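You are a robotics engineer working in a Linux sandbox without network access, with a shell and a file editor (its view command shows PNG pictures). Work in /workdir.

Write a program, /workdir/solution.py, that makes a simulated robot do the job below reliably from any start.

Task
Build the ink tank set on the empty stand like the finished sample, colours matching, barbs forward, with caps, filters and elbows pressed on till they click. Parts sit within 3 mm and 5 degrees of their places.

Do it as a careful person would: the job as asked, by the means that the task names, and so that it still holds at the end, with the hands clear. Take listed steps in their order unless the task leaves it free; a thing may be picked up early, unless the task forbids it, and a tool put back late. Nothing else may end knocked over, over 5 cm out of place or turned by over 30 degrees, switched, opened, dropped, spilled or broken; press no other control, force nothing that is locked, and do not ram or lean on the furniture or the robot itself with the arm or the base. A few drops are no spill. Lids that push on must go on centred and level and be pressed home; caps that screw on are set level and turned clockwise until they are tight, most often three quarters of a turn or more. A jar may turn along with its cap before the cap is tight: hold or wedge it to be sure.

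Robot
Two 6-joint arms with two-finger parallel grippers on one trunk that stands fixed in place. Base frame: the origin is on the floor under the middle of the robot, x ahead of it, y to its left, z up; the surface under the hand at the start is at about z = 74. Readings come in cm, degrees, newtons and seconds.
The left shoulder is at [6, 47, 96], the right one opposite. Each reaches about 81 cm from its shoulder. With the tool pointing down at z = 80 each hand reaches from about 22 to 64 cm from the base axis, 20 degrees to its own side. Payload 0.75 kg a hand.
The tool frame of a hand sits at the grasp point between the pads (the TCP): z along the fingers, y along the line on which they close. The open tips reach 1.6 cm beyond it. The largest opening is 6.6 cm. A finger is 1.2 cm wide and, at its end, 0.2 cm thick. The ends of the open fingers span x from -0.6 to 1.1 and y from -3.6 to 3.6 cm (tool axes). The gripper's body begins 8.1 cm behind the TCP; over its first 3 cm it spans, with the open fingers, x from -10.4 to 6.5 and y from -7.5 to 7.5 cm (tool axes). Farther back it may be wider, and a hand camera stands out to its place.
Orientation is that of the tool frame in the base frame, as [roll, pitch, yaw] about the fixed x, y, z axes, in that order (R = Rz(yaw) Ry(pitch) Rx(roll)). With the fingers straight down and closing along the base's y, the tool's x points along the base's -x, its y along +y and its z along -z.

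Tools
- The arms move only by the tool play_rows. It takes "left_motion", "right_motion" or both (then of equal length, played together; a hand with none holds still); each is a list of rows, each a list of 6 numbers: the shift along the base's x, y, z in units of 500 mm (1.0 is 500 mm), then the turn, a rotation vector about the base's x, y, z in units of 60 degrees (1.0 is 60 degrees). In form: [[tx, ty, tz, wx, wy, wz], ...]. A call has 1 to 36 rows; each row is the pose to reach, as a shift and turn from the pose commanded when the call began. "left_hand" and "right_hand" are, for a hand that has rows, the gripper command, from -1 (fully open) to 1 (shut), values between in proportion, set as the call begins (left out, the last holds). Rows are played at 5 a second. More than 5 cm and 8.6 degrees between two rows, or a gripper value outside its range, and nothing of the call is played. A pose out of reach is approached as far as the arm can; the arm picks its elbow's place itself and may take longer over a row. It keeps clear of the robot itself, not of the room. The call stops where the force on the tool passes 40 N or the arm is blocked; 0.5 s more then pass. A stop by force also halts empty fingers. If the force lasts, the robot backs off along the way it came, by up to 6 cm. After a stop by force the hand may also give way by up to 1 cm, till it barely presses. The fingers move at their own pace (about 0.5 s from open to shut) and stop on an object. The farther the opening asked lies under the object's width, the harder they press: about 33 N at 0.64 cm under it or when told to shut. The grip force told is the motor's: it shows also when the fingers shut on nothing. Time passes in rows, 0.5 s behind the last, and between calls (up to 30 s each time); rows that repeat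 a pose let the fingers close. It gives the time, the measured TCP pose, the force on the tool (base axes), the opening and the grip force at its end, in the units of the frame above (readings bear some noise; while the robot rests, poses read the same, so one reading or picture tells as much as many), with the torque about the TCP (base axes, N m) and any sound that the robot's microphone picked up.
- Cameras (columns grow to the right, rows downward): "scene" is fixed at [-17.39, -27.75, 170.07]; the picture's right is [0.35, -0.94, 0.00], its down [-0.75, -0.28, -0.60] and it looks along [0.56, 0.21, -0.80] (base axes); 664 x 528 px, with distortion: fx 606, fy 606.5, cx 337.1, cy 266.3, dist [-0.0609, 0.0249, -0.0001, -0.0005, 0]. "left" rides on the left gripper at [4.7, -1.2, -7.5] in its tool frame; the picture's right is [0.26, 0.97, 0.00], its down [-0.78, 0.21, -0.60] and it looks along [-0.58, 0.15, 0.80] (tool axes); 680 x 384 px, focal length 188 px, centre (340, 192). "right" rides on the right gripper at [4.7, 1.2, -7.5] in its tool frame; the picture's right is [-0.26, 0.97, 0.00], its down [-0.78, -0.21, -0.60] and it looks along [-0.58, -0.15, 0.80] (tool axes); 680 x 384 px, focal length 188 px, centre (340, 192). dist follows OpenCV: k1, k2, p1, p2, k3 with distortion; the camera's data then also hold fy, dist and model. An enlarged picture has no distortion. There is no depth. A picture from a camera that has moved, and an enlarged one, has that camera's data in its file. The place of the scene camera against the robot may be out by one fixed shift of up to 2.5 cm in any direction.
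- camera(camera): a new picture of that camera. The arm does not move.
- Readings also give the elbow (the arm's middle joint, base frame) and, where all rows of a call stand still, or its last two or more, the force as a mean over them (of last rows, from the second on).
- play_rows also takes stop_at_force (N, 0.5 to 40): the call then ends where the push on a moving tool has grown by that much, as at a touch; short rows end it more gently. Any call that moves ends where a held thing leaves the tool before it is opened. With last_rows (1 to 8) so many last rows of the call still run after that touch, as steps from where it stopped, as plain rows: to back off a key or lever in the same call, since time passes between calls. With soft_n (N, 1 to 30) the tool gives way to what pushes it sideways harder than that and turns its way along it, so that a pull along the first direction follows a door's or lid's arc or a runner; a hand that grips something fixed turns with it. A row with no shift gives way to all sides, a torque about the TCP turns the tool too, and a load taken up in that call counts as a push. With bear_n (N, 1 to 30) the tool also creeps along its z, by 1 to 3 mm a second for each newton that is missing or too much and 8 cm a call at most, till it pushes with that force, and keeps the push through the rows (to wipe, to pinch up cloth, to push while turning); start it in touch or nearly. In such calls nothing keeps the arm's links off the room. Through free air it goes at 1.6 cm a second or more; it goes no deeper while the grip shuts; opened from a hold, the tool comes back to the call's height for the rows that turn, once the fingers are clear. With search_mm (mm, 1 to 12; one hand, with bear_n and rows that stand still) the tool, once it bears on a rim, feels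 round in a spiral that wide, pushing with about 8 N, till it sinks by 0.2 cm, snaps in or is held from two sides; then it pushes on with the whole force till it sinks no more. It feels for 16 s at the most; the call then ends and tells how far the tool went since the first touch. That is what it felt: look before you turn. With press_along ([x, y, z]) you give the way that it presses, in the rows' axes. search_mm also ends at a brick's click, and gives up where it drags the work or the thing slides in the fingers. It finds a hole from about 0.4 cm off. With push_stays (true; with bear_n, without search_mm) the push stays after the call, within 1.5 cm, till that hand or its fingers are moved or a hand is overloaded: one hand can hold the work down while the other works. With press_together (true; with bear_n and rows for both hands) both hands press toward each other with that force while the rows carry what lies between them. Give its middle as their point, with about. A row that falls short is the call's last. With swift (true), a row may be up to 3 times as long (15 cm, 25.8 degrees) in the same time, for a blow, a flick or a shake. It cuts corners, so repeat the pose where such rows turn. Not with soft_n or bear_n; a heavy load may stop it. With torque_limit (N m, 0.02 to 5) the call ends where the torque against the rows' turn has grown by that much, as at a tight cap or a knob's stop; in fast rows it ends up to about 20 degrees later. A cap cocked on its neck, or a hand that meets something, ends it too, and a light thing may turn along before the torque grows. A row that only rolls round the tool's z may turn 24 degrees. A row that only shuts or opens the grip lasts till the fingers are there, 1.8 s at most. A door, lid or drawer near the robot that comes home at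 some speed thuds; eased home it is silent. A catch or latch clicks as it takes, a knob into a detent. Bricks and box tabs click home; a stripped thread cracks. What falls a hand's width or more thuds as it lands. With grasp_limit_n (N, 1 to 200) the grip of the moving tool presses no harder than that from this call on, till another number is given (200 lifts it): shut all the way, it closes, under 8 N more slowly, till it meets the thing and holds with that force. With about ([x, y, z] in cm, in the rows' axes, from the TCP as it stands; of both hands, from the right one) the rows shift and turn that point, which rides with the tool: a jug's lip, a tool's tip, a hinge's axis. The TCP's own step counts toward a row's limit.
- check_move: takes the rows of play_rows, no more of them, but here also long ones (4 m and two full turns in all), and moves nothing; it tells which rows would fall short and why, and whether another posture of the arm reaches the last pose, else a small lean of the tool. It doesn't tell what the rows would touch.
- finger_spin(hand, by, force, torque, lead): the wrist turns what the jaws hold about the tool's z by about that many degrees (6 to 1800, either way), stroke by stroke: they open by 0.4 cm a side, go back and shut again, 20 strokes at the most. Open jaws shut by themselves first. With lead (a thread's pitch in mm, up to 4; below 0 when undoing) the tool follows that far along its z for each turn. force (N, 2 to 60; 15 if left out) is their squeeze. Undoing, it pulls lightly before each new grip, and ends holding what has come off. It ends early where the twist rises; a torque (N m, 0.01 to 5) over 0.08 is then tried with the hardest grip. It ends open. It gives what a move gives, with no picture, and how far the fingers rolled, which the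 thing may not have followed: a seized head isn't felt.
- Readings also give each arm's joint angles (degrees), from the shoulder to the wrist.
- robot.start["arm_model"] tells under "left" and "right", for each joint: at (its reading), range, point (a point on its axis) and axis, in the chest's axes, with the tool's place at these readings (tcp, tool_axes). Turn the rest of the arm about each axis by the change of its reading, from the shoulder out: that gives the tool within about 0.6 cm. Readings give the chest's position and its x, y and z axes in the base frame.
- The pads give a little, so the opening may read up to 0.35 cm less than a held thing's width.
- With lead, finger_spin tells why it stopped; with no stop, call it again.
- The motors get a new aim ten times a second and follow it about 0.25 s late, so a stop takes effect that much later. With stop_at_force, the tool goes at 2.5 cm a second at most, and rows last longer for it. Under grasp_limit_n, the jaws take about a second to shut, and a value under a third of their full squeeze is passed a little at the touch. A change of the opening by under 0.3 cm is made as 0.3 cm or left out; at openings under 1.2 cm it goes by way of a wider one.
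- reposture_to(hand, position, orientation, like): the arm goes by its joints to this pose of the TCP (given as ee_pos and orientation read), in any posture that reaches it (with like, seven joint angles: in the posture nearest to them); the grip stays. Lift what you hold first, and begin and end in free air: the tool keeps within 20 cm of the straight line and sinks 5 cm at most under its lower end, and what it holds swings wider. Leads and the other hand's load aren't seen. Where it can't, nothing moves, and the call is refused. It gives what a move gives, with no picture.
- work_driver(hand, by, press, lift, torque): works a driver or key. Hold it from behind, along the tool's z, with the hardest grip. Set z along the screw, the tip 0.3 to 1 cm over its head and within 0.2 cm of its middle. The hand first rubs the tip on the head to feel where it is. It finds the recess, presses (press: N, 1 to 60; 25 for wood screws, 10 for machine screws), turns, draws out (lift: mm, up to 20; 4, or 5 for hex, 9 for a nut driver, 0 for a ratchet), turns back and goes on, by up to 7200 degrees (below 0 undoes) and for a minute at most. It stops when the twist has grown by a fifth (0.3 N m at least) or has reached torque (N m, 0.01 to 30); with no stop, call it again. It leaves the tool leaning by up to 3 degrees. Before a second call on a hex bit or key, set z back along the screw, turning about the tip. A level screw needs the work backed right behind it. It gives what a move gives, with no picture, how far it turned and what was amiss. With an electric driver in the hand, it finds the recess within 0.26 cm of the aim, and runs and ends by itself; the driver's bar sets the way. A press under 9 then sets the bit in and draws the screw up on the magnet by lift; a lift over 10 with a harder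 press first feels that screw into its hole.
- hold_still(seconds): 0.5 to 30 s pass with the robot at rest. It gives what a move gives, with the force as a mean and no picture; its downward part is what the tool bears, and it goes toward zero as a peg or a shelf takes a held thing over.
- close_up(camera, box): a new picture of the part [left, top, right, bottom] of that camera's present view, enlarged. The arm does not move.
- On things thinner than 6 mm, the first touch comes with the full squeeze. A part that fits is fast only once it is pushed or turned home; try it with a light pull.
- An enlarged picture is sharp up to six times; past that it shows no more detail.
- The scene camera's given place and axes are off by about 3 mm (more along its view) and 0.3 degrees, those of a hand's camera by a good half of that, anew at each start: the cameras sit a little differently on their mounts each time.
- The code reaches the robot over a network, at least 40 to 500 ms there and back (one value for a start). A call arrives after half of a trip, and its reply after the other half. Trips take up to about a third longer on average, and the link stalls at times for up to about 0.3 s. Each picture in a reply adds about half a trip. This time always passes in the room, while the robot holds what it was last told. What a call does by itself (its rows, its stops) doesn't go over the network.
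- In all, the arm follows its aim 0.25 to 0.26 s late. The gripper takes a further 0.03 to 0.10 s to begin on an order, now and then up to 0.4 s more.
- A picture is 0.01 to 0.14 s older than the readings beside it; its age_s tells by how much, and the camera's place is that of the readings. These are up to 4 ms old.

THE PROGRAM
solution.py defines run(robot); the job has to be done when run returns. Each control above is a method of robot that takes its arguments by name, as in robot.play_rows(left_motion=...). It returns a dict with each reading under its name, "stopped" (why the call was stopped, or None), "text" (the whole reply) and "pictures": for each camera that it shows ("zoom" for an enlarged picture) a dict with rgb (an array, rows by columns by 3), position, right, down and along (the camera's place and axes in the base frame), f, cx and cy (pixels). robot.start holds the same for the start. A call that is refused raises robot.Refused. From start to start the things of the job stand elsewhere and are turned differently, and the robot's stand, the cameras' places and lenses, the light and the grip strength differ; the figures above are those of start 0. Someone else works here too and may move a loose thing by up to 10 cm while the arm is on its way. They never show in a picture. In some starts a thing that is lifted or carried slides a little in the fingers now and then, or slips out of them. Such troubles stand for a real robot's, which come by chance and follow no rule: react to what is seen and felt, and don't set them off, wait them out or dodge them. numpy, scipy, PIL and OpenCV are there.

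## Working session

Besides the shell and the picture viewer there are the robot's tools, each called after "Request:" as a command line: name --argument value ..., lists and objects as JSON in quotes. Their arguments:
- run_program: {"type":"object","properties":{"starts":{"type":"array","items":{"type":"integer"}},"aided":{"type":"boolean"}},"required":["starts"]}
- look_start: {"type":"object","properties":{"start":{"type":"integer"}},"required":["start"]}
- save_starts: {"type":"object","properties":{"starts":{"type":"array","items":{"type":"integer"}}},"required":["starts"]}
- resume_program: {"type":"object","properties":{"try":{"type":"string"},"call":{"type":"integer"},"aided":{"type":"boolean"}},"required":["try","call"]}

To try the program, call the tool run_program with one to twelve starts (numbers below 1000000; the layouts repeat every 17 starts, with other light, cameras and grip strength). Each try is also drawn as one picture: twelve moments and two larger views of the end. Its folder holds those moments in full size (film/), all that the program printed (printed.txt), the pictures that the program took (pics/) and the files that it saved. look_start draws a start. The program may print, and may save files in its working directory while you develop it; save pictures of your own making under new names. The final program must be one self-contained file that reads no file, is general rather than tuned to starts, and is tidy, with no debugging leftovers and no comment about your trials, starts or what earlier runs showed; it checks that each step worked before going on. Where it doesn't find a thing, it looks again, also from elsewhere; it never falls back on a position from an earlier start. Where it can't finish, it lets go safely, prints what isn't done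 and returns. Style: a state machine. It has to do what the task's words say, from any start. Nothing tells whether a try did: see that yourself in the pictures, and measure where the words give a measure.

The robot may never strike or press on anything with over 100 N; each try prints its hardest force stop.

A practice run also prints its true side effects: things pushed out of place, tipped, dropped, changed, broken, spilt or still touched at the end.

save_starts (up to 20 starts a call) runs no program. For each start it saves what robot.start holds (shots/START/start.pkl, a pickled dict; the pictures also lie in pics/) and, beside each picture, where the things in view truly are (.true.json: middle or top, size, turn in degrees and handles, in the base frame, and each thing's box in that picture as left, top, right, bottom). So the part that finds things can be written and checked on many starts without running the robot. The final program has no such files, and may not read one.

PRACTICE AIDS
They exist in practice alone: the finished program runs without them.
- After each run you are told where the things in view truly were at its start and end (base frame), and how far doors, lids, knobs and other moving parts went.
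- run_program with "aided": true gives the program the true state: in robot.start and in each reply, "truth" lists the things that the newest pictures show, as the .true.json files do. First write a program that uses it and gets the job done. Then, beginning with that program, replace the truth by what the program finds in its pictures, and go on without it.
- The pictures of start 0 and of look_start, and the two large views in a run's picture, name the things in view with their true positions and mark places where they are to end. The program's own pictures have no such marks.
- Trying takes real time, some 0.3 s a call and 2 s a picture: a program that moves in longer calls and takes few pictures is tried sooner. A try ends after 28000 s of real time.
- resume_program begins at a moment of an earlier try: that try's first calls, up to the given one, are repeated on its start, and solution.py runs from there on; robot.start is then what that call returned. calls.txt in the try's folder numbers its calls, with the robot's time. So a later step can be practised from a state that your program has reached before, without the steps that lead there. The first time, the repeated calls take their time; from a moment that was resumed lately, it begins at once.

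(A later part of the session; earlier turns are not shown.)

```bash
cd /workdir; cat src/a_base.py src/b_kin.py src/c_shape.py src/d_models.py
```

```text
import functools
import itertools

import cv2
import numpy as np
from scipy.spatial import ConvexHull
from scipy.spatial.transform import Rotation

# ----------------------------------------------------------------------------
# Poses. Lengths are in cm; a pose is a 4 x 4 matrix, or a stack of them. A step
# is a shift followed by a rotation vector in radians.
# ----------------------------------------------------------------------------

DEG = np.pi / 180
EX, EY, EZ = np.eye(3)
norm, inv = np.linalg.norm, np.linalg.inv


def unit(v):
    return v / np.maximum(norm(v, axis=-1, keepdims=True), 1e-12)


def pose(rotation=np.eye(3), position=(0, 0, 0)):
    T = np.zeros(np.broadcast_shapes(np.shape(rotation)[:-2], np.shape(position)[:-1]) + (4, 4))
    T[..., :3, :3], T[..., :3, 3], T[..., 3, 3] = rotation, position, 1
    return T


def shift(x=0.0, y=0.0, z=0.0):
    return pose(position=np.stack(np.broadcast_arrays(x, y, z), -1))


def turn(axis, degrees):
    """Turn about the axis 'x', 'y' or 'z'."""
    i, j = {"x": (1, 2), "y": (2, 0), "z": (0, 1)}[axis]
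    angle = np.radians(degrees)
    T = np.zeros(angle.shape + (4, 4)) + np.eye(4)
    T[..., i, i] = T[..., j, j] = np.cos(angle)
    T[..., j, i], T[..., i, j] = np.sin(angle), -np.sin(angle)
    return T


def apply(T, points):
    points = np.asarray(points, float)
    if points.ndim == 1:
        return T[..., :3, :3] @ points + T[..., :3, 3]
    return points @ T[..., :3, :3].swapaxes(-1, -2) + T[..., None, :3, 3]


def nudged(T, step):
    """T shifted by the step, and turned by it about its own origin."""
    step = np.array(step, float)
    rotation = Rotation.from_rotvec(step[..., 3:].reshape(-1, 3)).as_matrix().reshape(step.shape[:-1] + (3, 3))
    return pose(rotation @ T[..., :3, :3], T[..., :3, 3] + step[..., :3])


def step_between(A, B):
    """The step for which nudged(A, step) is B."""
    way = B[..., :3, 3] - A[..., :3, 3]
    rotation = B[..., :3, :3] @ A[..., :3, :3].swapaxes(-1, -2)
    return np.concatenate([way, Rotation.from_matrix(rotation.reshape(-1, 3, 3)).as_rotvec().reshape(way.shape)], -1)


def doubt(cm, degrees):
    """Covariance of a step from its standard deviations, one or three of each."""
    return np.diag(np.r_[np.ones(3) * cm, np.ones(3) * degrees * DEG] ** 2)


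def carried(covariance, frame, point):
    """The covariance of a step of frame, in its own axes, as that of a step about point."""
    A = np.kron(np.eye(2), frame[:3, :3])
    A[:3, 3:] = np.cross(frame[:3, :3].T, point - frame[:3, 3]).T
    return A @ covariance @ A.T


def heading(v):
    return np.arctan2(v[..., 1], v[..., 0]) / DEG


def yaw_of(T):
    return heading(T[..., :3, 0])


def tilt_of(T):
    return np.arccos(np.clip(T[..., 2, 2], -1, 1)) / DEG


def wrap(degrees):
    return (degrees + 180) % 360 - 180


def standing(x, y, z, yaw):
    return shift(x, y, z) @ turn("z", yaw)


def grid(*axes):
    """Every combination of the axes' values, as one flat array for each axis."""
    return [a.ravel() for a in np.meshgrid(*axes, indexing="ij")]


# ----------------------------------------------------------------------------
# Kinematics of one arm, from its shoulder. Joint readings are in degrees: waist,
# shoulder, elbow, forearm roll, wrist, hand roll. errors says how the real arm
# differs from its readings, in units of ERROR_SCALE.
# ----------------------------------------------------------------------------

UPPER_ARM, FOREARM, HAND_LENGTH = np.hypot(30, 6), 30.0, 20.0
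CRANK = np.arctan2(6, 30) / DEG
JOINT_LOW = np.array([-100, -60, 24, -110, 10, -173])
JOINT_HIGH = np.array([100, 68, 170, 110, 124, 173])
ERROR_SCALE = np.r_[1.5, 1.5, 1.5, 4, 3, 3,           # joint zeros
                    0, 0.15, 0.3, 1, 1, 0,            # sag per N m
                    0.5, 0.5,                         # link lengths
                    0.5, 0.5, 0.5, 0.6 * DEG, 0.6 * DEG, 0,  # seat of the arm
                    0.3, 0.3, 0.3, DEG, DEG, 0]       # seat of the hand
NO_ERRORS = 0 * ERROR_SCALE


def loads(q):
    """The torques of the arm's weight on its joints, in N m."""
    _, shoulder, elbow, roll, wrist, _ = np.moveaxis(q * DEG, -1, 0)
    out, up = np.sin(shoulder + elbow), np.cos(shoulder + elbow)
    on_elbow = 3.9 * out + 0.84 * (out * np.cos(wrist) + up * np.sin(wrist) * np.cos(roll))
    return np.stack([0 * up, 6.8 * np.sin(shoulder + CRANK * DEG) + on_elbow, on_elbow,
                     -0.84 * out * np.sin(wrist) * np.sin(roll),
                     0.84 * (up * np.sin(wrist) + out * np.cos(wrist) * np.cos(roll)), 0 * up], -1)


def chain(q, errors=NO_ERRORS):
    """The tool's pose at the joint readings q."""
    zero, sag, stretch, seat, hand = np.split(errors * ERROR_SCALE, [6, 12, 14, 20], -1)
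    a = np.moveaxis(q + zero + sag * loads(q), -1, 0)
    return (nudged(pose(), seat) @ turn("z", a[0])
            @ turn("y", a[1] + CRANK) @ shift(z=UPPER_ARM + stretch[..., 0])
            @ turn("y", a[2] - CRANK) @ shift(z=FOREARM + stretch[..., 1])
            @ turn("z", a[3]) @ turn("y", a[4]) @ turn("z", a[5]) @ nudged(shift(z=HAND_LENGTH), hand))


def joints_for(T, errors=NO_ERRORS):
    """Joint readings (elbow up, wrist bent down) for a tool pose; NaN where it is too far."""
    zero, sag, stretch, seat, hand = np.split(errors * ERROR_SCALE, [6, 12, 14, 20])
    upper, fore = stretch + (UPPER_ARM, FOREARM)
    wrist = inv(nudged(pose(), seat)) @ T @ inv(nudged(shift(z=HAND_LENGTH), hand))
    w = wrist[..., :3, 3]
    cosine = ((w * w).sum(-1) - upper ** 2 - fore ** 2) / (2 * upper * fore)
    bend = np.arccos(np.where(abs(cosine) < 1, cosine, np.nan))
    slope = (np.arctan2(norm(w[..., :2], axis=-1), w[..., 2])
             - np.arctan2(fore * np.sin(bend), upper + fore * cosine))
    M = turn("y", -(slope + bend) / DEG) @ turn("z", -heading(w)) @ wrist
    a = np.stack([heading(w) * DEG, slope, bend, np.arctan2(M[..., 1, 2], M[..., 0, 2]),
                  np.arccos(np.clip(M[..., 2, 2], -1, 1)), np.arctan2(M[..., 2, 1], -M[..., 2, 0])], -1)
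    q = unloaded = a / DEG + (0, -CRANK, CRANK, 0, 0, 0) - zero
    for _ in range(3):
        q = unloaded - sag * loads(q)
    return q


def strain(q):
    """0 for an easy posture, growing toward the joints' limits, infinite beyond them."""
    room = np.nan_to_num(np.minimum(q - JOINT_LOW, JOINT_HIGH - q), nan=-1) / (10, 10, 25, 60, 30, 15)
    return np.where(room.min(-1) > 0, (np.maximum(1 - room, 0) ** 2).sum(-1), np.inf)


# ----------------------------------------------------------------------------
# Shapes: points on the edges that a camera can see, and convex solids.
# ----------------------------------------------------------------------------

def corners(low, high):
    return np.array(list(itertools.product(*zip(low, high))), float)


class Shape:
    def __init__(self, spacing=0.25):
        self.spacing = spacing
        self.sharp = np.zeros((0, 6))    # point, direction
        self.curved = np.zeros((0, 12))  # axis point, axis, radius, slope, side, outward
        self.solids = []                 # planes (normal, offset) of each convex solid
        self.vertices = np.zeros((0, 3))

    def _along(self, length):
        count = max(1, int(length / self.spacing + 0.537))
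        return ((np.arange(count) + 0.5) / count)[:, None]

    def solid(self, points):
        planes = np.unique(np.round(ConvexHull(points).equations, 5), axis=0)
        self.solids.append(planes)
        self.vertices = np.vstack([self.vertices, points])
        self.low, self.high = self.vertices.min(0), self.vertices.max(0)
        self.middle = (self.low + self.high) / 2
        self.radius = norm(self.vertices - self.middle, axis=1).max()
        return self

    def block(self, low, high):
        return self.solid(corners(low, high))

    def line(self, a, b):
        a, b = np.array(a, float), np.array(b, float)
        points = a + self._along(norm(b - a)) * (b - a)
        self.sharp = np.vstack([self.sharp, np.c_[points, np.tile(unit(b - a), (len(points), 1))]])

    def frame(self, low, high):
        """The edges of a box, or of a rectangle if the box is flat."""
        for a, b in itertools.combinations(np.unique(corners(low, high), axis=0), 2):
            if np.count_nonzero(a != b) == 1:
                self.line(a, b)

    def ring(self, T, radius, height):
        angle = 2 * np.pi * self._along(max(2 * np.pi * radius, 14 * self.spacing))
        c, s = np.cos(angle), np.sin(angle)
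        points = apply(T, np.c_[radius * c, radius * s, height + 0 * c])
        self.sharp = np.vstack([self.sharp, np.c_[points, np.c_[-s, c, 0 * c] @ T[:3, :3].T]])

    def flanks(self, a, b, ra, rb, outward=(0, 0, 0)):
        """The two outlines of a cone; with outward, only those on that quarter of it."""
        for t, side in itertools.product(self._along(norm(b - a))[:, 0], (-1, 1)):
            row = np.r_[a + t * (b - a), unit(b - a), ra + t * (rb - ra), (rb - ra) / norm(b - a), side, outward]
            self.curved = np.vstack([self.curved, row])

    def turned(self, T, profile):
        """A round body about the z axis of T, from its (radius, height) profile."""
        angle = np.arange(16) * np.pi / 8
        circle = np.c_[np.cos(angle), np.sin(angle), 0 * angle]
        for radius, height in profile:
            self.ring(T, radius, height)
        for (ra, ha), (rb, hb) in zip(profile, profile[1:]):
            self.flanks(apply(T, ha * EZ), apply(T, hb * EZ), ra, rb)
        return self.solid(np.vstack([apply(T, r * circle + h * EZ) for r, h in profile]))

    def rounded_box(self, low, high, radius):
        inner = corners(np.add(low, radius), np.subtract(high, radius))
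        sides = np.sign(inner - inner.mean(0))
        for i, j in itertools.combinations(range(8), 2):
            if np.count_nonzero(sides[i] != sides[j]) == 1:
                self.flanks(inner[i], inner[j], radius, radius, unit(sides[i] + sides[j]))
        return self.solid(np.vstack([inner + radius * sides * axis for axis in np.eye(3)]))

    def include(self, other, T):
        """Add another shape at pose T."""
        for name in ("sharp", "curved"):
            rows = getattr(other, name).copy()
            rows[:, :3] = apply(T, rows[:, :3])
            for k in range(3, rows.shape[1], 6):
                rows[:, k:k + 3] = rows[:, k:k + 3] @ T[:3, :3].T
            setattr(self, name, np.vstack([getattr(self, name), rows]))
        self.solid(apply(T, other.vertices))
        self.solids[-1:] = [planes @ inv(T) for planes in other.solids]
        return self

    def hides(self, points, eye, grow=-0.004):
        """Which of the points cannot be seen from eye."""
        hidden = np.zeros(len(points), bool)
        for planes in self.solids:
            at_point = points @ planes[:, :3].T + planes[:, 3] - grow
            rate = planes[:, :3] @ eye + planes[:, 3] - grow - at_point
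            cross = -at_point / np.where(rate == 0, 1e-12, rate)
            enter = np.where(rate < 0, cross, 0).max(1, initial=0)
            leave = np.where(rate >= 0, cross, 1).min(1, initial=1)
            hidden |= enter < leave
        return hidden

    def distance(self, points):
        """A lower bound of each point's distance; negative inside."""
        return np.min([(points @ planes[:, :3].T + planes[:, 3]).max(1) for planes in self.solids], axis=0)

    def nearest(self, points, limit=4.0):
        """The distance of the nearest of the points, up to limit."""
        close = ((points > self.low - limit) & (points < self.high + limit)).all(1)
        return self.distance(points[close]).min(initial=limit)

    def box(self, margin=0.0):
        return corners(self.low - margin, self.high + margin)

    def surface(self):
        """Points spread over the outside."""
        step = 4 * self.spacing
        points = np.stack(grid(*(np.linspace(a, b, int((b - a) / step) + 2) for a, b in zip(self.low, self.high))), 1)
        distance = self.distance(points)
        points = np.vstack([self.vertices, points[(distance < 0.3 * step) & (distance > -0.7 * step)]])
        return points[np.unique(np.round(2 * points / step), axis=0, return_index=True)[1]]

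    def outline(self, eye):
        """Points and directions of all edges as seen from eye, and which of them show."""
        centre, axis, outward = self.curved[:, :3], self.curved[:, 3:6], self.curved[:, 9:]
        radius, slope, side = (self.curved[:, k:k + 1] for k in (6, 7, 8))
        height = ((eye - centre) * axis).sum(1, keepdims=True)
        across = eye - centre - height * axis
        cosine = (radius + slope * height) / np.maximum(norm(across, axis=1, keepdims=True), 1e-9)
        sine = side * np.sqrt(np.maximum(1 - cosine ** 2, 0))
        normal = cosine * unit(across) + sine * np.cross(axis, unit(across))
        real = (abs(cosine[:, 0]) < 0.97) & (((normal * outward).sum(1) > 0.707) | ~outward.any(1))
        points = np.vstack([self.sharp[:, :3], centre + radius * normal])
        directions = np.vstack([self.sharp[:, 3:], unit(axis + slope * normal)])
        shows = np.r_[np.ones(len(self.sharp), bool), real]
        shows[shows] = ~self.hides(points[shows], eye)
        return points, directions, shows


# ----------------------------------------------------------------------------
# The things of the job. Each has its origin under its middle (the stand: under
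# the middle of its row of pockets), z up, and its front toward -x.
# ----------------------------------------------------------------------------

COLOURS = ("black", "blue", "red", "yellow")
SLOT_Y = dict(zip(COLOURS, (6.0, 2.0, -2.0, -6.0)))


def stand_shape(W=8.145, D=2.95, F=5.75, L=1.1, H=2.55, px=2.65, py=1.85, floor=0.42, pegx=4.425, pr=0.245, ph=0.81, lw=1.65, l0=0.13, l1=1.03):
    s = Shape(0.25)
    s.block((-F, -W, 0), (-D, W, L)).block((-D, -W, 0), (D, W, floor))
    s.block((-D, -W, 0), (-px, W, H)).block((px, -W, 0), (D, W, H))
    walls = [-W] + [y + d for y in sorted(SLOT_Y.values()) for d in (-py, py)] + [W]
    for a, b in zip(walls[::2], walls[1::2]):
        s.block((-D, a, 0), (D, b, H))
    section = [(-F, 0), (-F, L), (-D, L), (-D, H), (D, H), (D, 0)]
    for (x, z), (x2, z2) in zip(section, section[1:] + section[:1]):
        s.line((x, -W, z), (x, W, z))
        for y in (-W, W):
            s.line((x, y, z), (x2, y, z2))
    for y in SLOT_Y.values():
        s.frame((-px, y - py, floor), (px, y + py, H))
        s.frame((-F, y - lw, l0), (-F, y + lw, l1))
        s.include(Shape(0.12).turned(shift(-pegx, y), [(pr, L), (pr, L + ph)]), pose())
    return s


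def tank_shape(X=2.6, Y=1.8, H=8.1, r=0.22, nx=1.35, vx=1.46, nr=0.487, vr=0.278, top=9.6, vtop=9.6, i0=0.18, i1=7.03, ix=2.47, iy=1.66):
    s = Shape(0.25).rounded_box((-X, -Y, 0), (X, Y, H), r)
    for side in (-1, 1):
        s.frame((-ix, side * Y, i0), (ix, side * Y, i1))
        s.frame((side * X, -iy, i0), (side * X, iy, i1))
    s.include(Shape(0.1).turned(shift(-nx), [(nr, H), (nr, top)]), pose())
    return s.include(Shape(0.1).turned(shift(vx), [(vr, H), (vr, vtop)]), pose())


def plate_shape(X=2.8, Y=8.05, H=0.75, nx=1.35, vx=1.46, nr=0.59, vr=0.39, hx=0.39, hy=1.12, top=2.25, r=0.25):
    s = Shape(0.25).block((-X, -Y, 0), (X, Y, H))
    s.frame((-X, -Y, 0), (X, Y, H))
    for y in SLOT_Y.values():
        s.ring(shift(-nx, y), nr, H)
        s.ring(shift(vx, y), vr, H)
    return s.include(Shape(0.12).rounded_box((-hx, -hy, H - r), (hx, hy, top), r), pose())


def cap_shape(R=0.8, h=1.45, r=0.55, H=1.7):
    return Shape(0.08).turned(pose(), [(R, 0), (R, h), (r, H)])


def filter_shape(r0=0.6, h0=1.0, R=0.85, h1=1.9, h3=2.04, n0=0.21, nr=0.176, H=2.62):
    s = Shape(0.08).turned(pose(), [(r0, 0), (r0, h0)])
    s.turned(pose(), [(R, h0), (R, h1)])
    return s.turned(pose(), [(n0, h3), (nr, H)])


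def elbow_shape(R=0.65, h=0.9, c=0.64, c0=0.8, H=2.0, r=0.18, bz=1.4, br=0.24, b1=1.25, b2=1.75, r1=0.3, r2=0.175):
    s = Shape(0.08).turned(pose(), [(R, 0), (R, h)])
    s.rounded_box((-c, -c, c0), (c, c, H), r)
    barb = shift(z=bz) @ turn("y", -90)
    return s.turned(barb, [(br, c), (br, b1)]).turned(barb, [(r1, b1), (r2, b2)])


def finger_shape(x0=-0.145, x1=0.855, t=0.171, a0=-0.365, a1=0.194, inner=0.105, outer=0.443, y0=-0.015, b1=0.199):
    """The finger on the +y side, in the tool frame, with the gripper shut."""
    s = Shape(0.1)
    tip = np.array([(x0, y0, 1.6), (x1, y0, 1.6), (x1, y0 + t, 1.6), (x0, y0 + t, 1.6)])
    rise = np.array([(a0, inner, -1), (a1, inner, -1), (b1, outer, -1), (a0, outer, -1)])
    for k in range(4):
        s.line(tip[k], tip[k - 1])
        s.line(tip[k], tip[k] + 4.0 * rise[k])
    return s.solid(np.vstack([tip, tip + 7.5 * rise]))


TABLE = 74.0
STAND = stand_shape()
SHAPES = {"tank": tank_shape(), "plate": plate_shape(), "cap": cap_shape(), "filter": filter_shape(),
          "elbow": elbow_shape()}
FINGER = finger_shape().block((-1.8, 0.5, -9), (3.0, 2.6, -4.2))
FINGERTIP = np.array([0.36, 0, 1.6])
HAND = (Shape().block((-4, -7.5, -13), (4, 7.5, -8.1)).block((-10.4, -3.5, -14), (6.5, 3.5, -8.1))
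        .block((3.2, -2.8, -9), (6.3, 2.8, -6.2)).block((-3.5, -4, -23), (3.5, 4, -13)))

# Where the hands keep out, from the stand: the back of the desk, and the sample until it has been seen.
BACK_OF_DESK = Shape(0.45).block((8, -5, 2), (12, 6, 45)).block((14, -60, 0), (17, 50, 20))
SAMPLE_ZONE = Shape(0.45).block((-5, 9, 8), (12, 33, 14.3))
TANK_ZONE = Shape(0.45).block((-26, -12, 9), (8, 50, 9.6))


@functools.lru_cache(8)
def fingers(gap):
    return Shape().include(FINGER, shift(y=gap / 2)).include(FINGER, shift(y=-gap / 2) @ np.diag([1.0, -1, 1, 1]))


def gripping(point, yaw, lean):
    """The tool with its fingertips at point, leaning from the vertical so that it points toward yaw."""
    return pose(position=point) @ turn("z", yaw) @ turn("y", 180 - lean) @ shift(*-FINGERTIP)
```

```bash
cd /workdir; cat src/e_view.py src/f_arm.py src/g_cal.py
```

```text
# ----------------------------------------------------------------------------
# Pictures, and fitting a shape's edges to them. Poses are in the camera frame.
# ----------------------------------------------------------------------------

BINS = 8


class View:
    """A picture with its lens. axes turns the picture's own frame into the camera's."""

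    def __init__(self, rgb, f, centre, axes=np.eye(3)):
        self.rgb = np.asarray(rgb, np.float32)
        self.f, self.centre, self.axes = f, np.array(centre, float), axes
        self.size = np.array(self.rgb.shape[1::-1])
        self._maps = None

    def pixels(self, points):
        local = points @ self.axes
        return local[..., :2] / np.maximum(local[..., 2:], 1e-3) * self.f + self.centre

    def rays(self, pixels):
        flat = (np.asarray(pixels, float) - self.centre) / self.f
        return unit(np.concatenate([flat, np.ones_like(flat[..., :1])], -1)) @ self.axes.T

    def contains(self, pixels, border=2):
        return ((pixels > border) & (pixels < self.size - 1 - border)).all(-1)

    def colours(self, pixels):
        grid = np.asarray(pixels, np.float32).reshape(len(pixels), -1, 2)
        values = cv2.remap(self.rgb, grid, None, cv2.INTER_LINEAR, borderMode=cv2.BORDER_REPLICATE)
        return values.reshape(*np.shape(pixels)[:-1], 3)

    def aimed(self, point, per_cm, half):
        """A square picture that looks straight at point and shows half cm around it."""
        f, size = per_cm * norm(point), int(2 * half * per_cm) | 1
        along = unit(point)
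        right = unit(np.cross(EY, along))
        out = View(np.zeros((size, size, 3)), f, (size // 2, size // 2), np.c_[right, np.cross(along, right), along])
        source = self.pixels(out.rays(np.stack(np.meshgrid(np.arange(size), np.arange(size)), -1)))
        shrink = self.f / f / max(along @ self.axes[:, 2], 0.3)
        smooth = cv2.GaussianBlur(self.rgb, (0, 0), 0.42 * shrink) if shrink > 1.3 else self.rgb
        out.rgb = View(smooth, self.f, self.centre).colours(source)
        return out

    def edge_maps(self):
        """For each of BINS directions, how clearly (0 to 1) an edge runs that way near each pixel."""
        if self._maps is None:
            smooth = cv2.GaussianBlur(self.rgb, (0, 0), 0.7)
            gx, gy = cv2.Sobel(smooth, -1, 1, 0) / 8, cv2.Sobel(smooth, -1, 0, 1) / 8
            xx, yy, xy = (gx * gx).mean(2), (gy * gy).mean(2), (gx * gy).mean(2)
            strength = np.sqrt(xx + yy)
            crest = strength - cv2.morphologyEx(strength, cv2.MORPH_OPEN, np.ones((7, 7)))
            clear = crest ** 2 / (crest ** 2 + (1.0 + 0.012 * smooth.mean(2)) ** 2)
            clear *= np.minimum(strength / (cv2.dilate(strength, None) + 1e-6) + 0.15, 1) ** 3
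            angle = 0.5 * np.arctan2(2 * xy, xx - yy)
            maps = [clear * np.cos(angle - np.float32(k * np.pi / BINS)) ** 8 for k in range(BINS)]
            self._maps = [cv2.GaussianBlur(cv2.dilate(m, None), (0, 0), 0.7) for m in maps]
        return self._maps


def edges_in_sight(shape, T, screens=()):
    """Edge points and directions of a shape at T that no screen (shape, pose, margin) hides."""
    points, directions, shows = shape.outline(inv(T)[:3, 3])
    points, directions = apply(T, points[shows]), directions[shows] @ T[:3, :3].T
    keep = unscreened(points, screens) & (points[:, 2] > 0.5)
    return points[keep], directions[keep]


def unscreened(points, screens):
    keep = np.ones(len(points), bool)
    for shape, T, margin in screens:
        middle, back = apply(T, shape.middle), inv(T)
        near = keep & (norm(np.cross(unit(points), middle), axis=1) < shape.radius + 2 * margin)
        if near.any():
            keep[near] = ~shape.hides(apply(back, points[near]), back[:3, 3], margin)
    return keep


def across(view, points, directions):
    """Pixels of edge points, unit normals of the edges there, and pixels per cm along them."""
    pixels = view.pixels(points)
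    run = (view.pixels(points + 0.01 * directions) - pixels) / 0.01
    return pixels, unit(run[:, ::-1] * (1, -1)), norm(run, axis=1)


def slide(view, shape, T, reach, screens=()):
    """Slide the shape's outline up to reach pixels over an aimed view: best score and pose."""
    points, directions = edges_in_sight(shape, T, screens)
    stride = 1 + len(points) // 260
    pixels, normals, _ = across(view, points[::stride], directions[::stride])
    keep = view.contains(pixels, reach + 1)
    if keep.sum() < 20:
        return 0.0, T
    maps = view.edge_maps()
    bins = np.round(np.arctan2(normals[:, 1], normals[:, 0]) / np.pi * BINS).astype(int) % BINS
    total = np.zeros((2 * reach + 1, 2 * reach + 1), np.float32)
    for (u, v), k in zip(np.round(pixels[keep]).astype(int), bins[keep]):
        total += maps[k][v - reach:v + reach + 1, u - reach:u + reach + 1]
    _, best, _, place = cv2.minMaxLoc(total)
    swing = np.cross(view.rays(view.centre), view.rays(view.centre + place - reach))
    return best / len(pixels), nudged(pose(), np.r_[0, 0, 0, swing]) @ T


def edge_candidates(view, pixels, normals, reach, most=4):
    """Along each normal: offsets in pixels of the strongest edges, and their clearness (0 to 1)."""
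    steps = np.arange(-reach - 3, reach + 4)
    line = pixels[:, None] + steps[:, None] * normals[:, None]
    side = (normals[:, ::-1] * (1, -1))[:, None]
    profile = sum(view.colours(line + k * side) for k in (-2, -1, 0, 1, 2)) / 5
    slope = (2 * (profile[:, 3:-1] - profile[:, 1:-3]) + 0.5 * (profile[:, 4:] - profile[:, :-4])) / 6
    strength = np.sqrt((slope ** 2).mean(2))
    before, here, after = strength[:, :-2], strength[:, 1:-1], strength[:, 2:]
    peak = (here > before) & (here >= after) & view.contains(line[:, 3:-3])
    offset = steps[3:-3] + 0.5 * (after - before) / np.maximum(2 * here - before - after, 1e-6) * peak
    crest = (strength - cv2.morphologyEx(strength, cv2.MORPH_OPEN, np.ones((1, 9))))[:, 1:-1] * peak
    clear = crest ** 2 / (crest ** 2 + (0.8 + 0.01 * profile[:, 3:-3].mean(2)) ** 2)
    best = np.argsort(-crest, axis=1)[:, :most]
    return tuple(np.take_along_axis(a, best, 1) for a in (offset, clear, crest))


def pixel_rates(view, points, normals, origin):
    """How far each edge point moves along its normal for a step of the shape's pose."""
    local = points @ view.axes
    lean = (normals * local[:, :2]).sum(1) / local[:, 2]
    rate = (np.c_[normals, -lean] * view.f / local[:, 2:]) @ view.axes.T
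    return np.c_[rate, np.cross(points - origin, rate)]


class Fit:
    """Pose T of a shape whose edges best match the views, given a prior pose and covariance.

    score is the share of the edge points in sight that found an edge, count their number,
    and information what the pictures alone tell about a step of T.
    """

    def __init__(self, views, shape, start, prior, covariance, screens=(), slack=0.15):
        self.T, self.score, self.count, self.information = start, 0.0, 0, np.zeros((6, 6))
        firmness = np.linalg.inv(covariance)
        for share in (1.0, 0.5, 0.2, 0.0):
            points, directions = edges_in_sight(shape, self.T, screens)
            found = [self._match(view, points, directions, share * slack) for view in views]
            found = [f for f in found if f]
            if not found:
                self.score = 0.0
                return
            rates, offsets, clear, crest, spread = (np.concatenate(a) for a in zip(*found))
            appeal = clear * np.sqrt(crest / (crest.max(1, keepdims=True) + 1e-6))
            pull, step = step_between(self.T, prior), np.zeros(6)
            for narrowing in (1.0, 1.0, 0.8, 0.65, 0.5, 0.5):
                sigma = np.maximum(spread * narrowing, 0.7)[:, None]
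                miss = offsets - (rates @ step)[:, None]
                vote = appeal * np.exp(-0.5 * (miss / sigma) ** 2)
                vote *= 0.15 / sigma ** 2 / (vote.sum(1, keepdims=True) + 0.25)
                self.information = rates.T @ (rates * vote.sum(1, keepdims=True))
                weight = firmness * (0.7 / sigma.mean())
                step = np.linalg.solve(self.information + weight, rates.T @ (vote * offsets).sum(1) + weight @ pull)
            self.T = nudged(self.T, step)
            self.count = len(rates)
            self.score = (np.sqrt(clear) * np.exp(-0.5 * (miss / 1.3) ** 2)).max(1).mean()
        away = step_between(prior, self.T)
        self.surprise = np.sqrt(away @ firmness @ away)

    def _match(self, view, points, directions, slack):
        pixels, normals, run = across(view, points, directions)
        per_cm = view.f / (points @ view.axes[:, 2])
        keep = view.contains(pixels, 4) & (run > 0.25 * per_cm)
        if keep.sum() < 12:
            return None
        spread = np.maximum(slack * per_cm[keep], 1.2)
        reach = int(min(2.2 * np.median(spread), 40)) + 3
        return (pixel_rates(view, points[keep], normals[keep], self.T[:3, 3]),
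                *edge_candidates(view, pixels[keep], normals[keep], reach), spread)


def match(view, shape, guesses, covariance, screens, reach, tries=3):
    """The best fit that lies within about reach cm, across the line of sight, of one of the guesses."""
    middle = apply(guesses[0], shape.middle)
    per_cm = np.clip(40 / shape.radius, 7, 20)
    aimed = view.aimed(middle, per_cm, 1.25 * shape.radius + reach + 0.3)
    slid = [(*slide(aimed, shape, T, int(reach * per_cm), screens), T) for T in guesses]
    slid.sort(key=lambda entry: -entry[0])
    fits = [Fit([view], shape, start, T, covariance, screens, 1.6 / per_cm) for _, start, T in slid[:tries]]
    return max(fits, key=lambda fit: fit.score)


# ----------------------------------------------------------------------------
# An arm with its gripper and its camera.
# ----------------------------------------------------------------------------

ROW_UNIT = np.repeat([50, 60 * DEG], 3)
JOINT_SIGNS = {"left": (-1, 1, 1, -1, 1, -1), "right": (1, 1, 1, 1, 1, 1)}
WIDEST = 6.6
RESTING = np.array([0.0, -20, 110, 0, 90, 0])
TUCK = np.array([0, -1.0, 1, 0, 0, 0])    # draws the hand toward the shoulder
SIGHT = unit(np.array([-0.2, 0, 1]))      # where, in tool axes, the camera sees past the fingers


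def camera_pose(picture):
    axes = np.stack([picture[name] for name in ("right", "down", "along")], 1)
    return pose(Rotation.from_matrix(axes).as_matrix(), picture["position"])


def friction(q):
    """By how many degrees each joint trails its command."""
    return np.array([0.12, 0.2, 0.45, 0.25, 0.25, 0.05]) + abs(loads(q)) * (0, 0.072, 0, 0, 0, 0)


def rates(q):
    """The tool's step for one degree of each joint, one column for each."""
    return step_between(chain(q), chain(q + 0.01 * np.eye(6))).T / 0.01


def spans(path, cm, degrees):
    """The length of each piece of a joint path, in units of that shift or that turn of the tool."""
    poses = chain(path)
    steps = step_between(poses[:-1], poses[1:])
    return np.maximum(norm(steps[:, :3], axis=1) / cm, norm(steps[:, 3:], axis=1) / (degrees * DEG)) + 1e-9


class Arm:
    def __init__(self, robot, side):
        start = robot.start
        self.robot, self.side = robot, side
        self.base = shift(*np.add(start["chest position"], start["arm_model"][side]["point"][1]))
        self.errors = NO_ERRORS
        self.take_readings(start)
        self.aim = self.q
        picture = start["pictures"][side]
        self.lens = self.view_of(picture)
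        self.mount = self.told_mount = inv(self.tool()) @ camera_pose(picture)

    def take_readings(self, reply):
        def reading(name):
            return reply[f"{self.side}_{name}"]

        self.q = np.delete(reading("joint angles"), 2) * JOINT_SIGNS[self.side]
        self.refine(pose(Rotation.from_euler("xyz", reading("orientation"), True).as_matrix(), reading("ee_pos")))
        self.gap, self.force = reading("finger_gap"), np.array(reading("wrist_force"))
        self.text, self.stopped = reply["text"], reply["stopped"]

    def refine(self, told):
        """Sharpen the joint readings by the tool's told pose, which has more digits."""
        weights = np.repeat([10, 1 / DEG], 3)
        J = rates(self.q) * weights[:, None]
        miss = step_between(self.base @ chain(self.q), told) * weights
        self.q = self.q + np.linalg.solve(J.T @ J + np.eye(6), J.T @ miss)

    def tool(self, q=None):
        return self.base @ chain(self.q if q is None else q, self.errors)

    def camera(self, q=None):
        return self.tool(q) @ self.mount

    def joints(self, tool):
        return joints_for(inv(self.base) @ tool, self.errors)

    def raised(self, tool, heights):
        """Joints for the tool lifted by each height, and drawn in where that is out of reach."""
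        wrist = apply(inv(self.base) @ tool, -HAND_LENGTH * EZ)
        reach = np.maximum(norm(wrist) - 0.05 * heights, 57.5)
        excess = np.maximum(norm(wrist[:2]) - np.sqrt(reach ** 2 - (wrist[2] + heights) ** 2), 0)
        return self.joints(shift(*np.outer(-unit(wrist[:2]), excess), heights) @ tool)

    def play(self, aims, **options):
        """Command the joints through the aims, five a second. False if a force stopped the arm."""
        aims = np.vstack([self.aim, aims])
        pieces = np.ceil(spans(aims, 4.6, 8.0)).astype(int)
        aims = np.vstack([np.linspace(a, b, n + 1)[1:] for a, b, n in zip(aims, aims[1:], pieces)])
        for chunk in np.array_split(aims, (len(aims) + 35) // 36):
            rows = step_between(chain(self.aim), chain(chunk)) / ROW_UNIT
            self.take_readings(self.robot.play_rows(**{self.side + "_motion": rows.tolist()}, **options))
            self.aim = self.q if self.stopped else chunk[-1]
            if self.stopped:
                return False
        return True

    def follow(self, path, speed=1.0, **options):
        """Go along a joint path, easing in and out and leading each joint by its friction."""
        path = np.vstack([self.q, path])
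        length = np.r_[0, np.cumsum(spans(path, 3.5 * speed, 7.0 * speed))]
        pace = np.cumsum(np.r_[0.4, np.ones(int(length[-1])), 0.5, 0.2, 0.06])
        way = np.stack([np.interp(pace / pace[-1] * length[-1], length, joint) for joint in path.T], 1)
        lead, aims = self.aim - self.q, []
        for before, q in zip(np.vstack([self.q, way]), way):
            lead = np.clip(lead + 6 * (q - before), -friction(q), friction(q))
            aims.append(q + lead)
        free = self.play(aims, **options)
        if free:
            self.aim = self.aim + (self.q - path[-1]) * np.clip(length[-1] * speed, 0.5, 1)
        return free

    def opening(self, gap):
        """The option of a move that sets the fingers to that gap."""
        return {self.side + "_hand": float(np.clip(1 - 2 * gap / WIDEST, -1, 1))}

    def set_gap(self, gap):
        self.play([self.aim], **self.opening(gap))

    def view_of(self, picture):
        view = View(picture["rgb"], picture["f"], (picture["cx"] - 0.5, picture["cy"] - 0.5))
        view.q, view.gap = self.q, self.gap
        return view

    def picture(self, points):
        """A picture from the hand's camera, enlarged so that it just holds the points."""
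        size = self.lens.size
        pixels = np.clip(self.lens.pixels(apply(inv(self.camera()), points)), 0, size)
        low, high = pixels.min(0), pixels.max(0)
        half = size / 2 * np.clip(((high - low) / size).max(), 1 / 6, 1)
        middle = np.clip((low + high) / 2, half, size - half)
        box = np.round(np.r_[middle - half, middle + half]).astype(int).tolist()
        picture = self.robot.close_up(camera=self.side, box=box)["pictures"]["zoom"]
        self.refine(camera_pose(picture) @ inv(self.told_mount))
        return self.view_of(picture)


# ----------------------------------------------------------------------------
# Calibration: every sight of the stand tells how the arms differ from their
# readings, and where the stand is.
# ----------------------------------------------------------------------------

class Calibration:
    SIZE = 2 * len(ERROR_SCALE)

    def __init__(self, arms):
        self.arms, self.sights = arms, []
        self.x = np.zeros(self.SIZE)  # both arms' errors, then x, y, yaw of each place the stand has had

    def stand(self):
        return standing(*self.x[-3:-1], TABLE, self.x[-1])

    def new_place(self, T):
        self.x = np.r_[self.x, T[:2, 3], yaw_of(T)]

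    def add(self, arm, view, fit):
        covariance = inv(fit.information + inv(doubt(1, 3))) + carried(doubt(0.04, 0.1), pose(), fit.T[:3, 3])
        self.sights.append((self.arms.index(arm), (len(self.x) - self.SIZE) // 3 - 1, view.q, arm.base,
                            arm.mount, fit.T, np.linalg.cholesky(inv(covariance)).T))
        firmness = np.diag(np.where(np.arange(len(self.x)) < self.SIZE, 1.0, 0.0))
        for tolerance in (100, 30, 6, 6):
            misses = self._misses(self.x + 1e-4 * np.eye(len(self.x) + 1, len(self.x), -1))
            weight = 1 / np.hypot(1, norm(misses[0], axis=1, keepdims=True) / tolerance)
            J = ((misses[1:] - misses[0]) * weight).reshape(len(self.x), -1) / 1e-4
            self.x = self.x - np.linalg.solve(J @ J.T + firmness + 1e-4 * np.eye(len(self.x)),
                                              J @ (misses[0] * weight).ravel() + firmness @ self.x)
        for arm, errors in zip(self.arms, np.split(self.x[:self.SIZE], 2)):
            arm.errors = errors

    def _misses(self, xs):
        side, place, q, base, mount, seen, root = (np.array(a) for a in zip(*self.sights))
        errors = xs[:, :self.SIZE].reshape(len(xs), 2, -1)[:, side]
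        x, y, yaw = np.moveaxis(xs[:, self.SIZE:].reshape(len(xs), -1, 3)[:, place], -1, 0)
        expected = inv(base @ chain(q, errors) @ mount) @ standing(x, y, TABLE, yaw)
        return (root @ step_between(expected, seen)[..., None])[..., 0]
```

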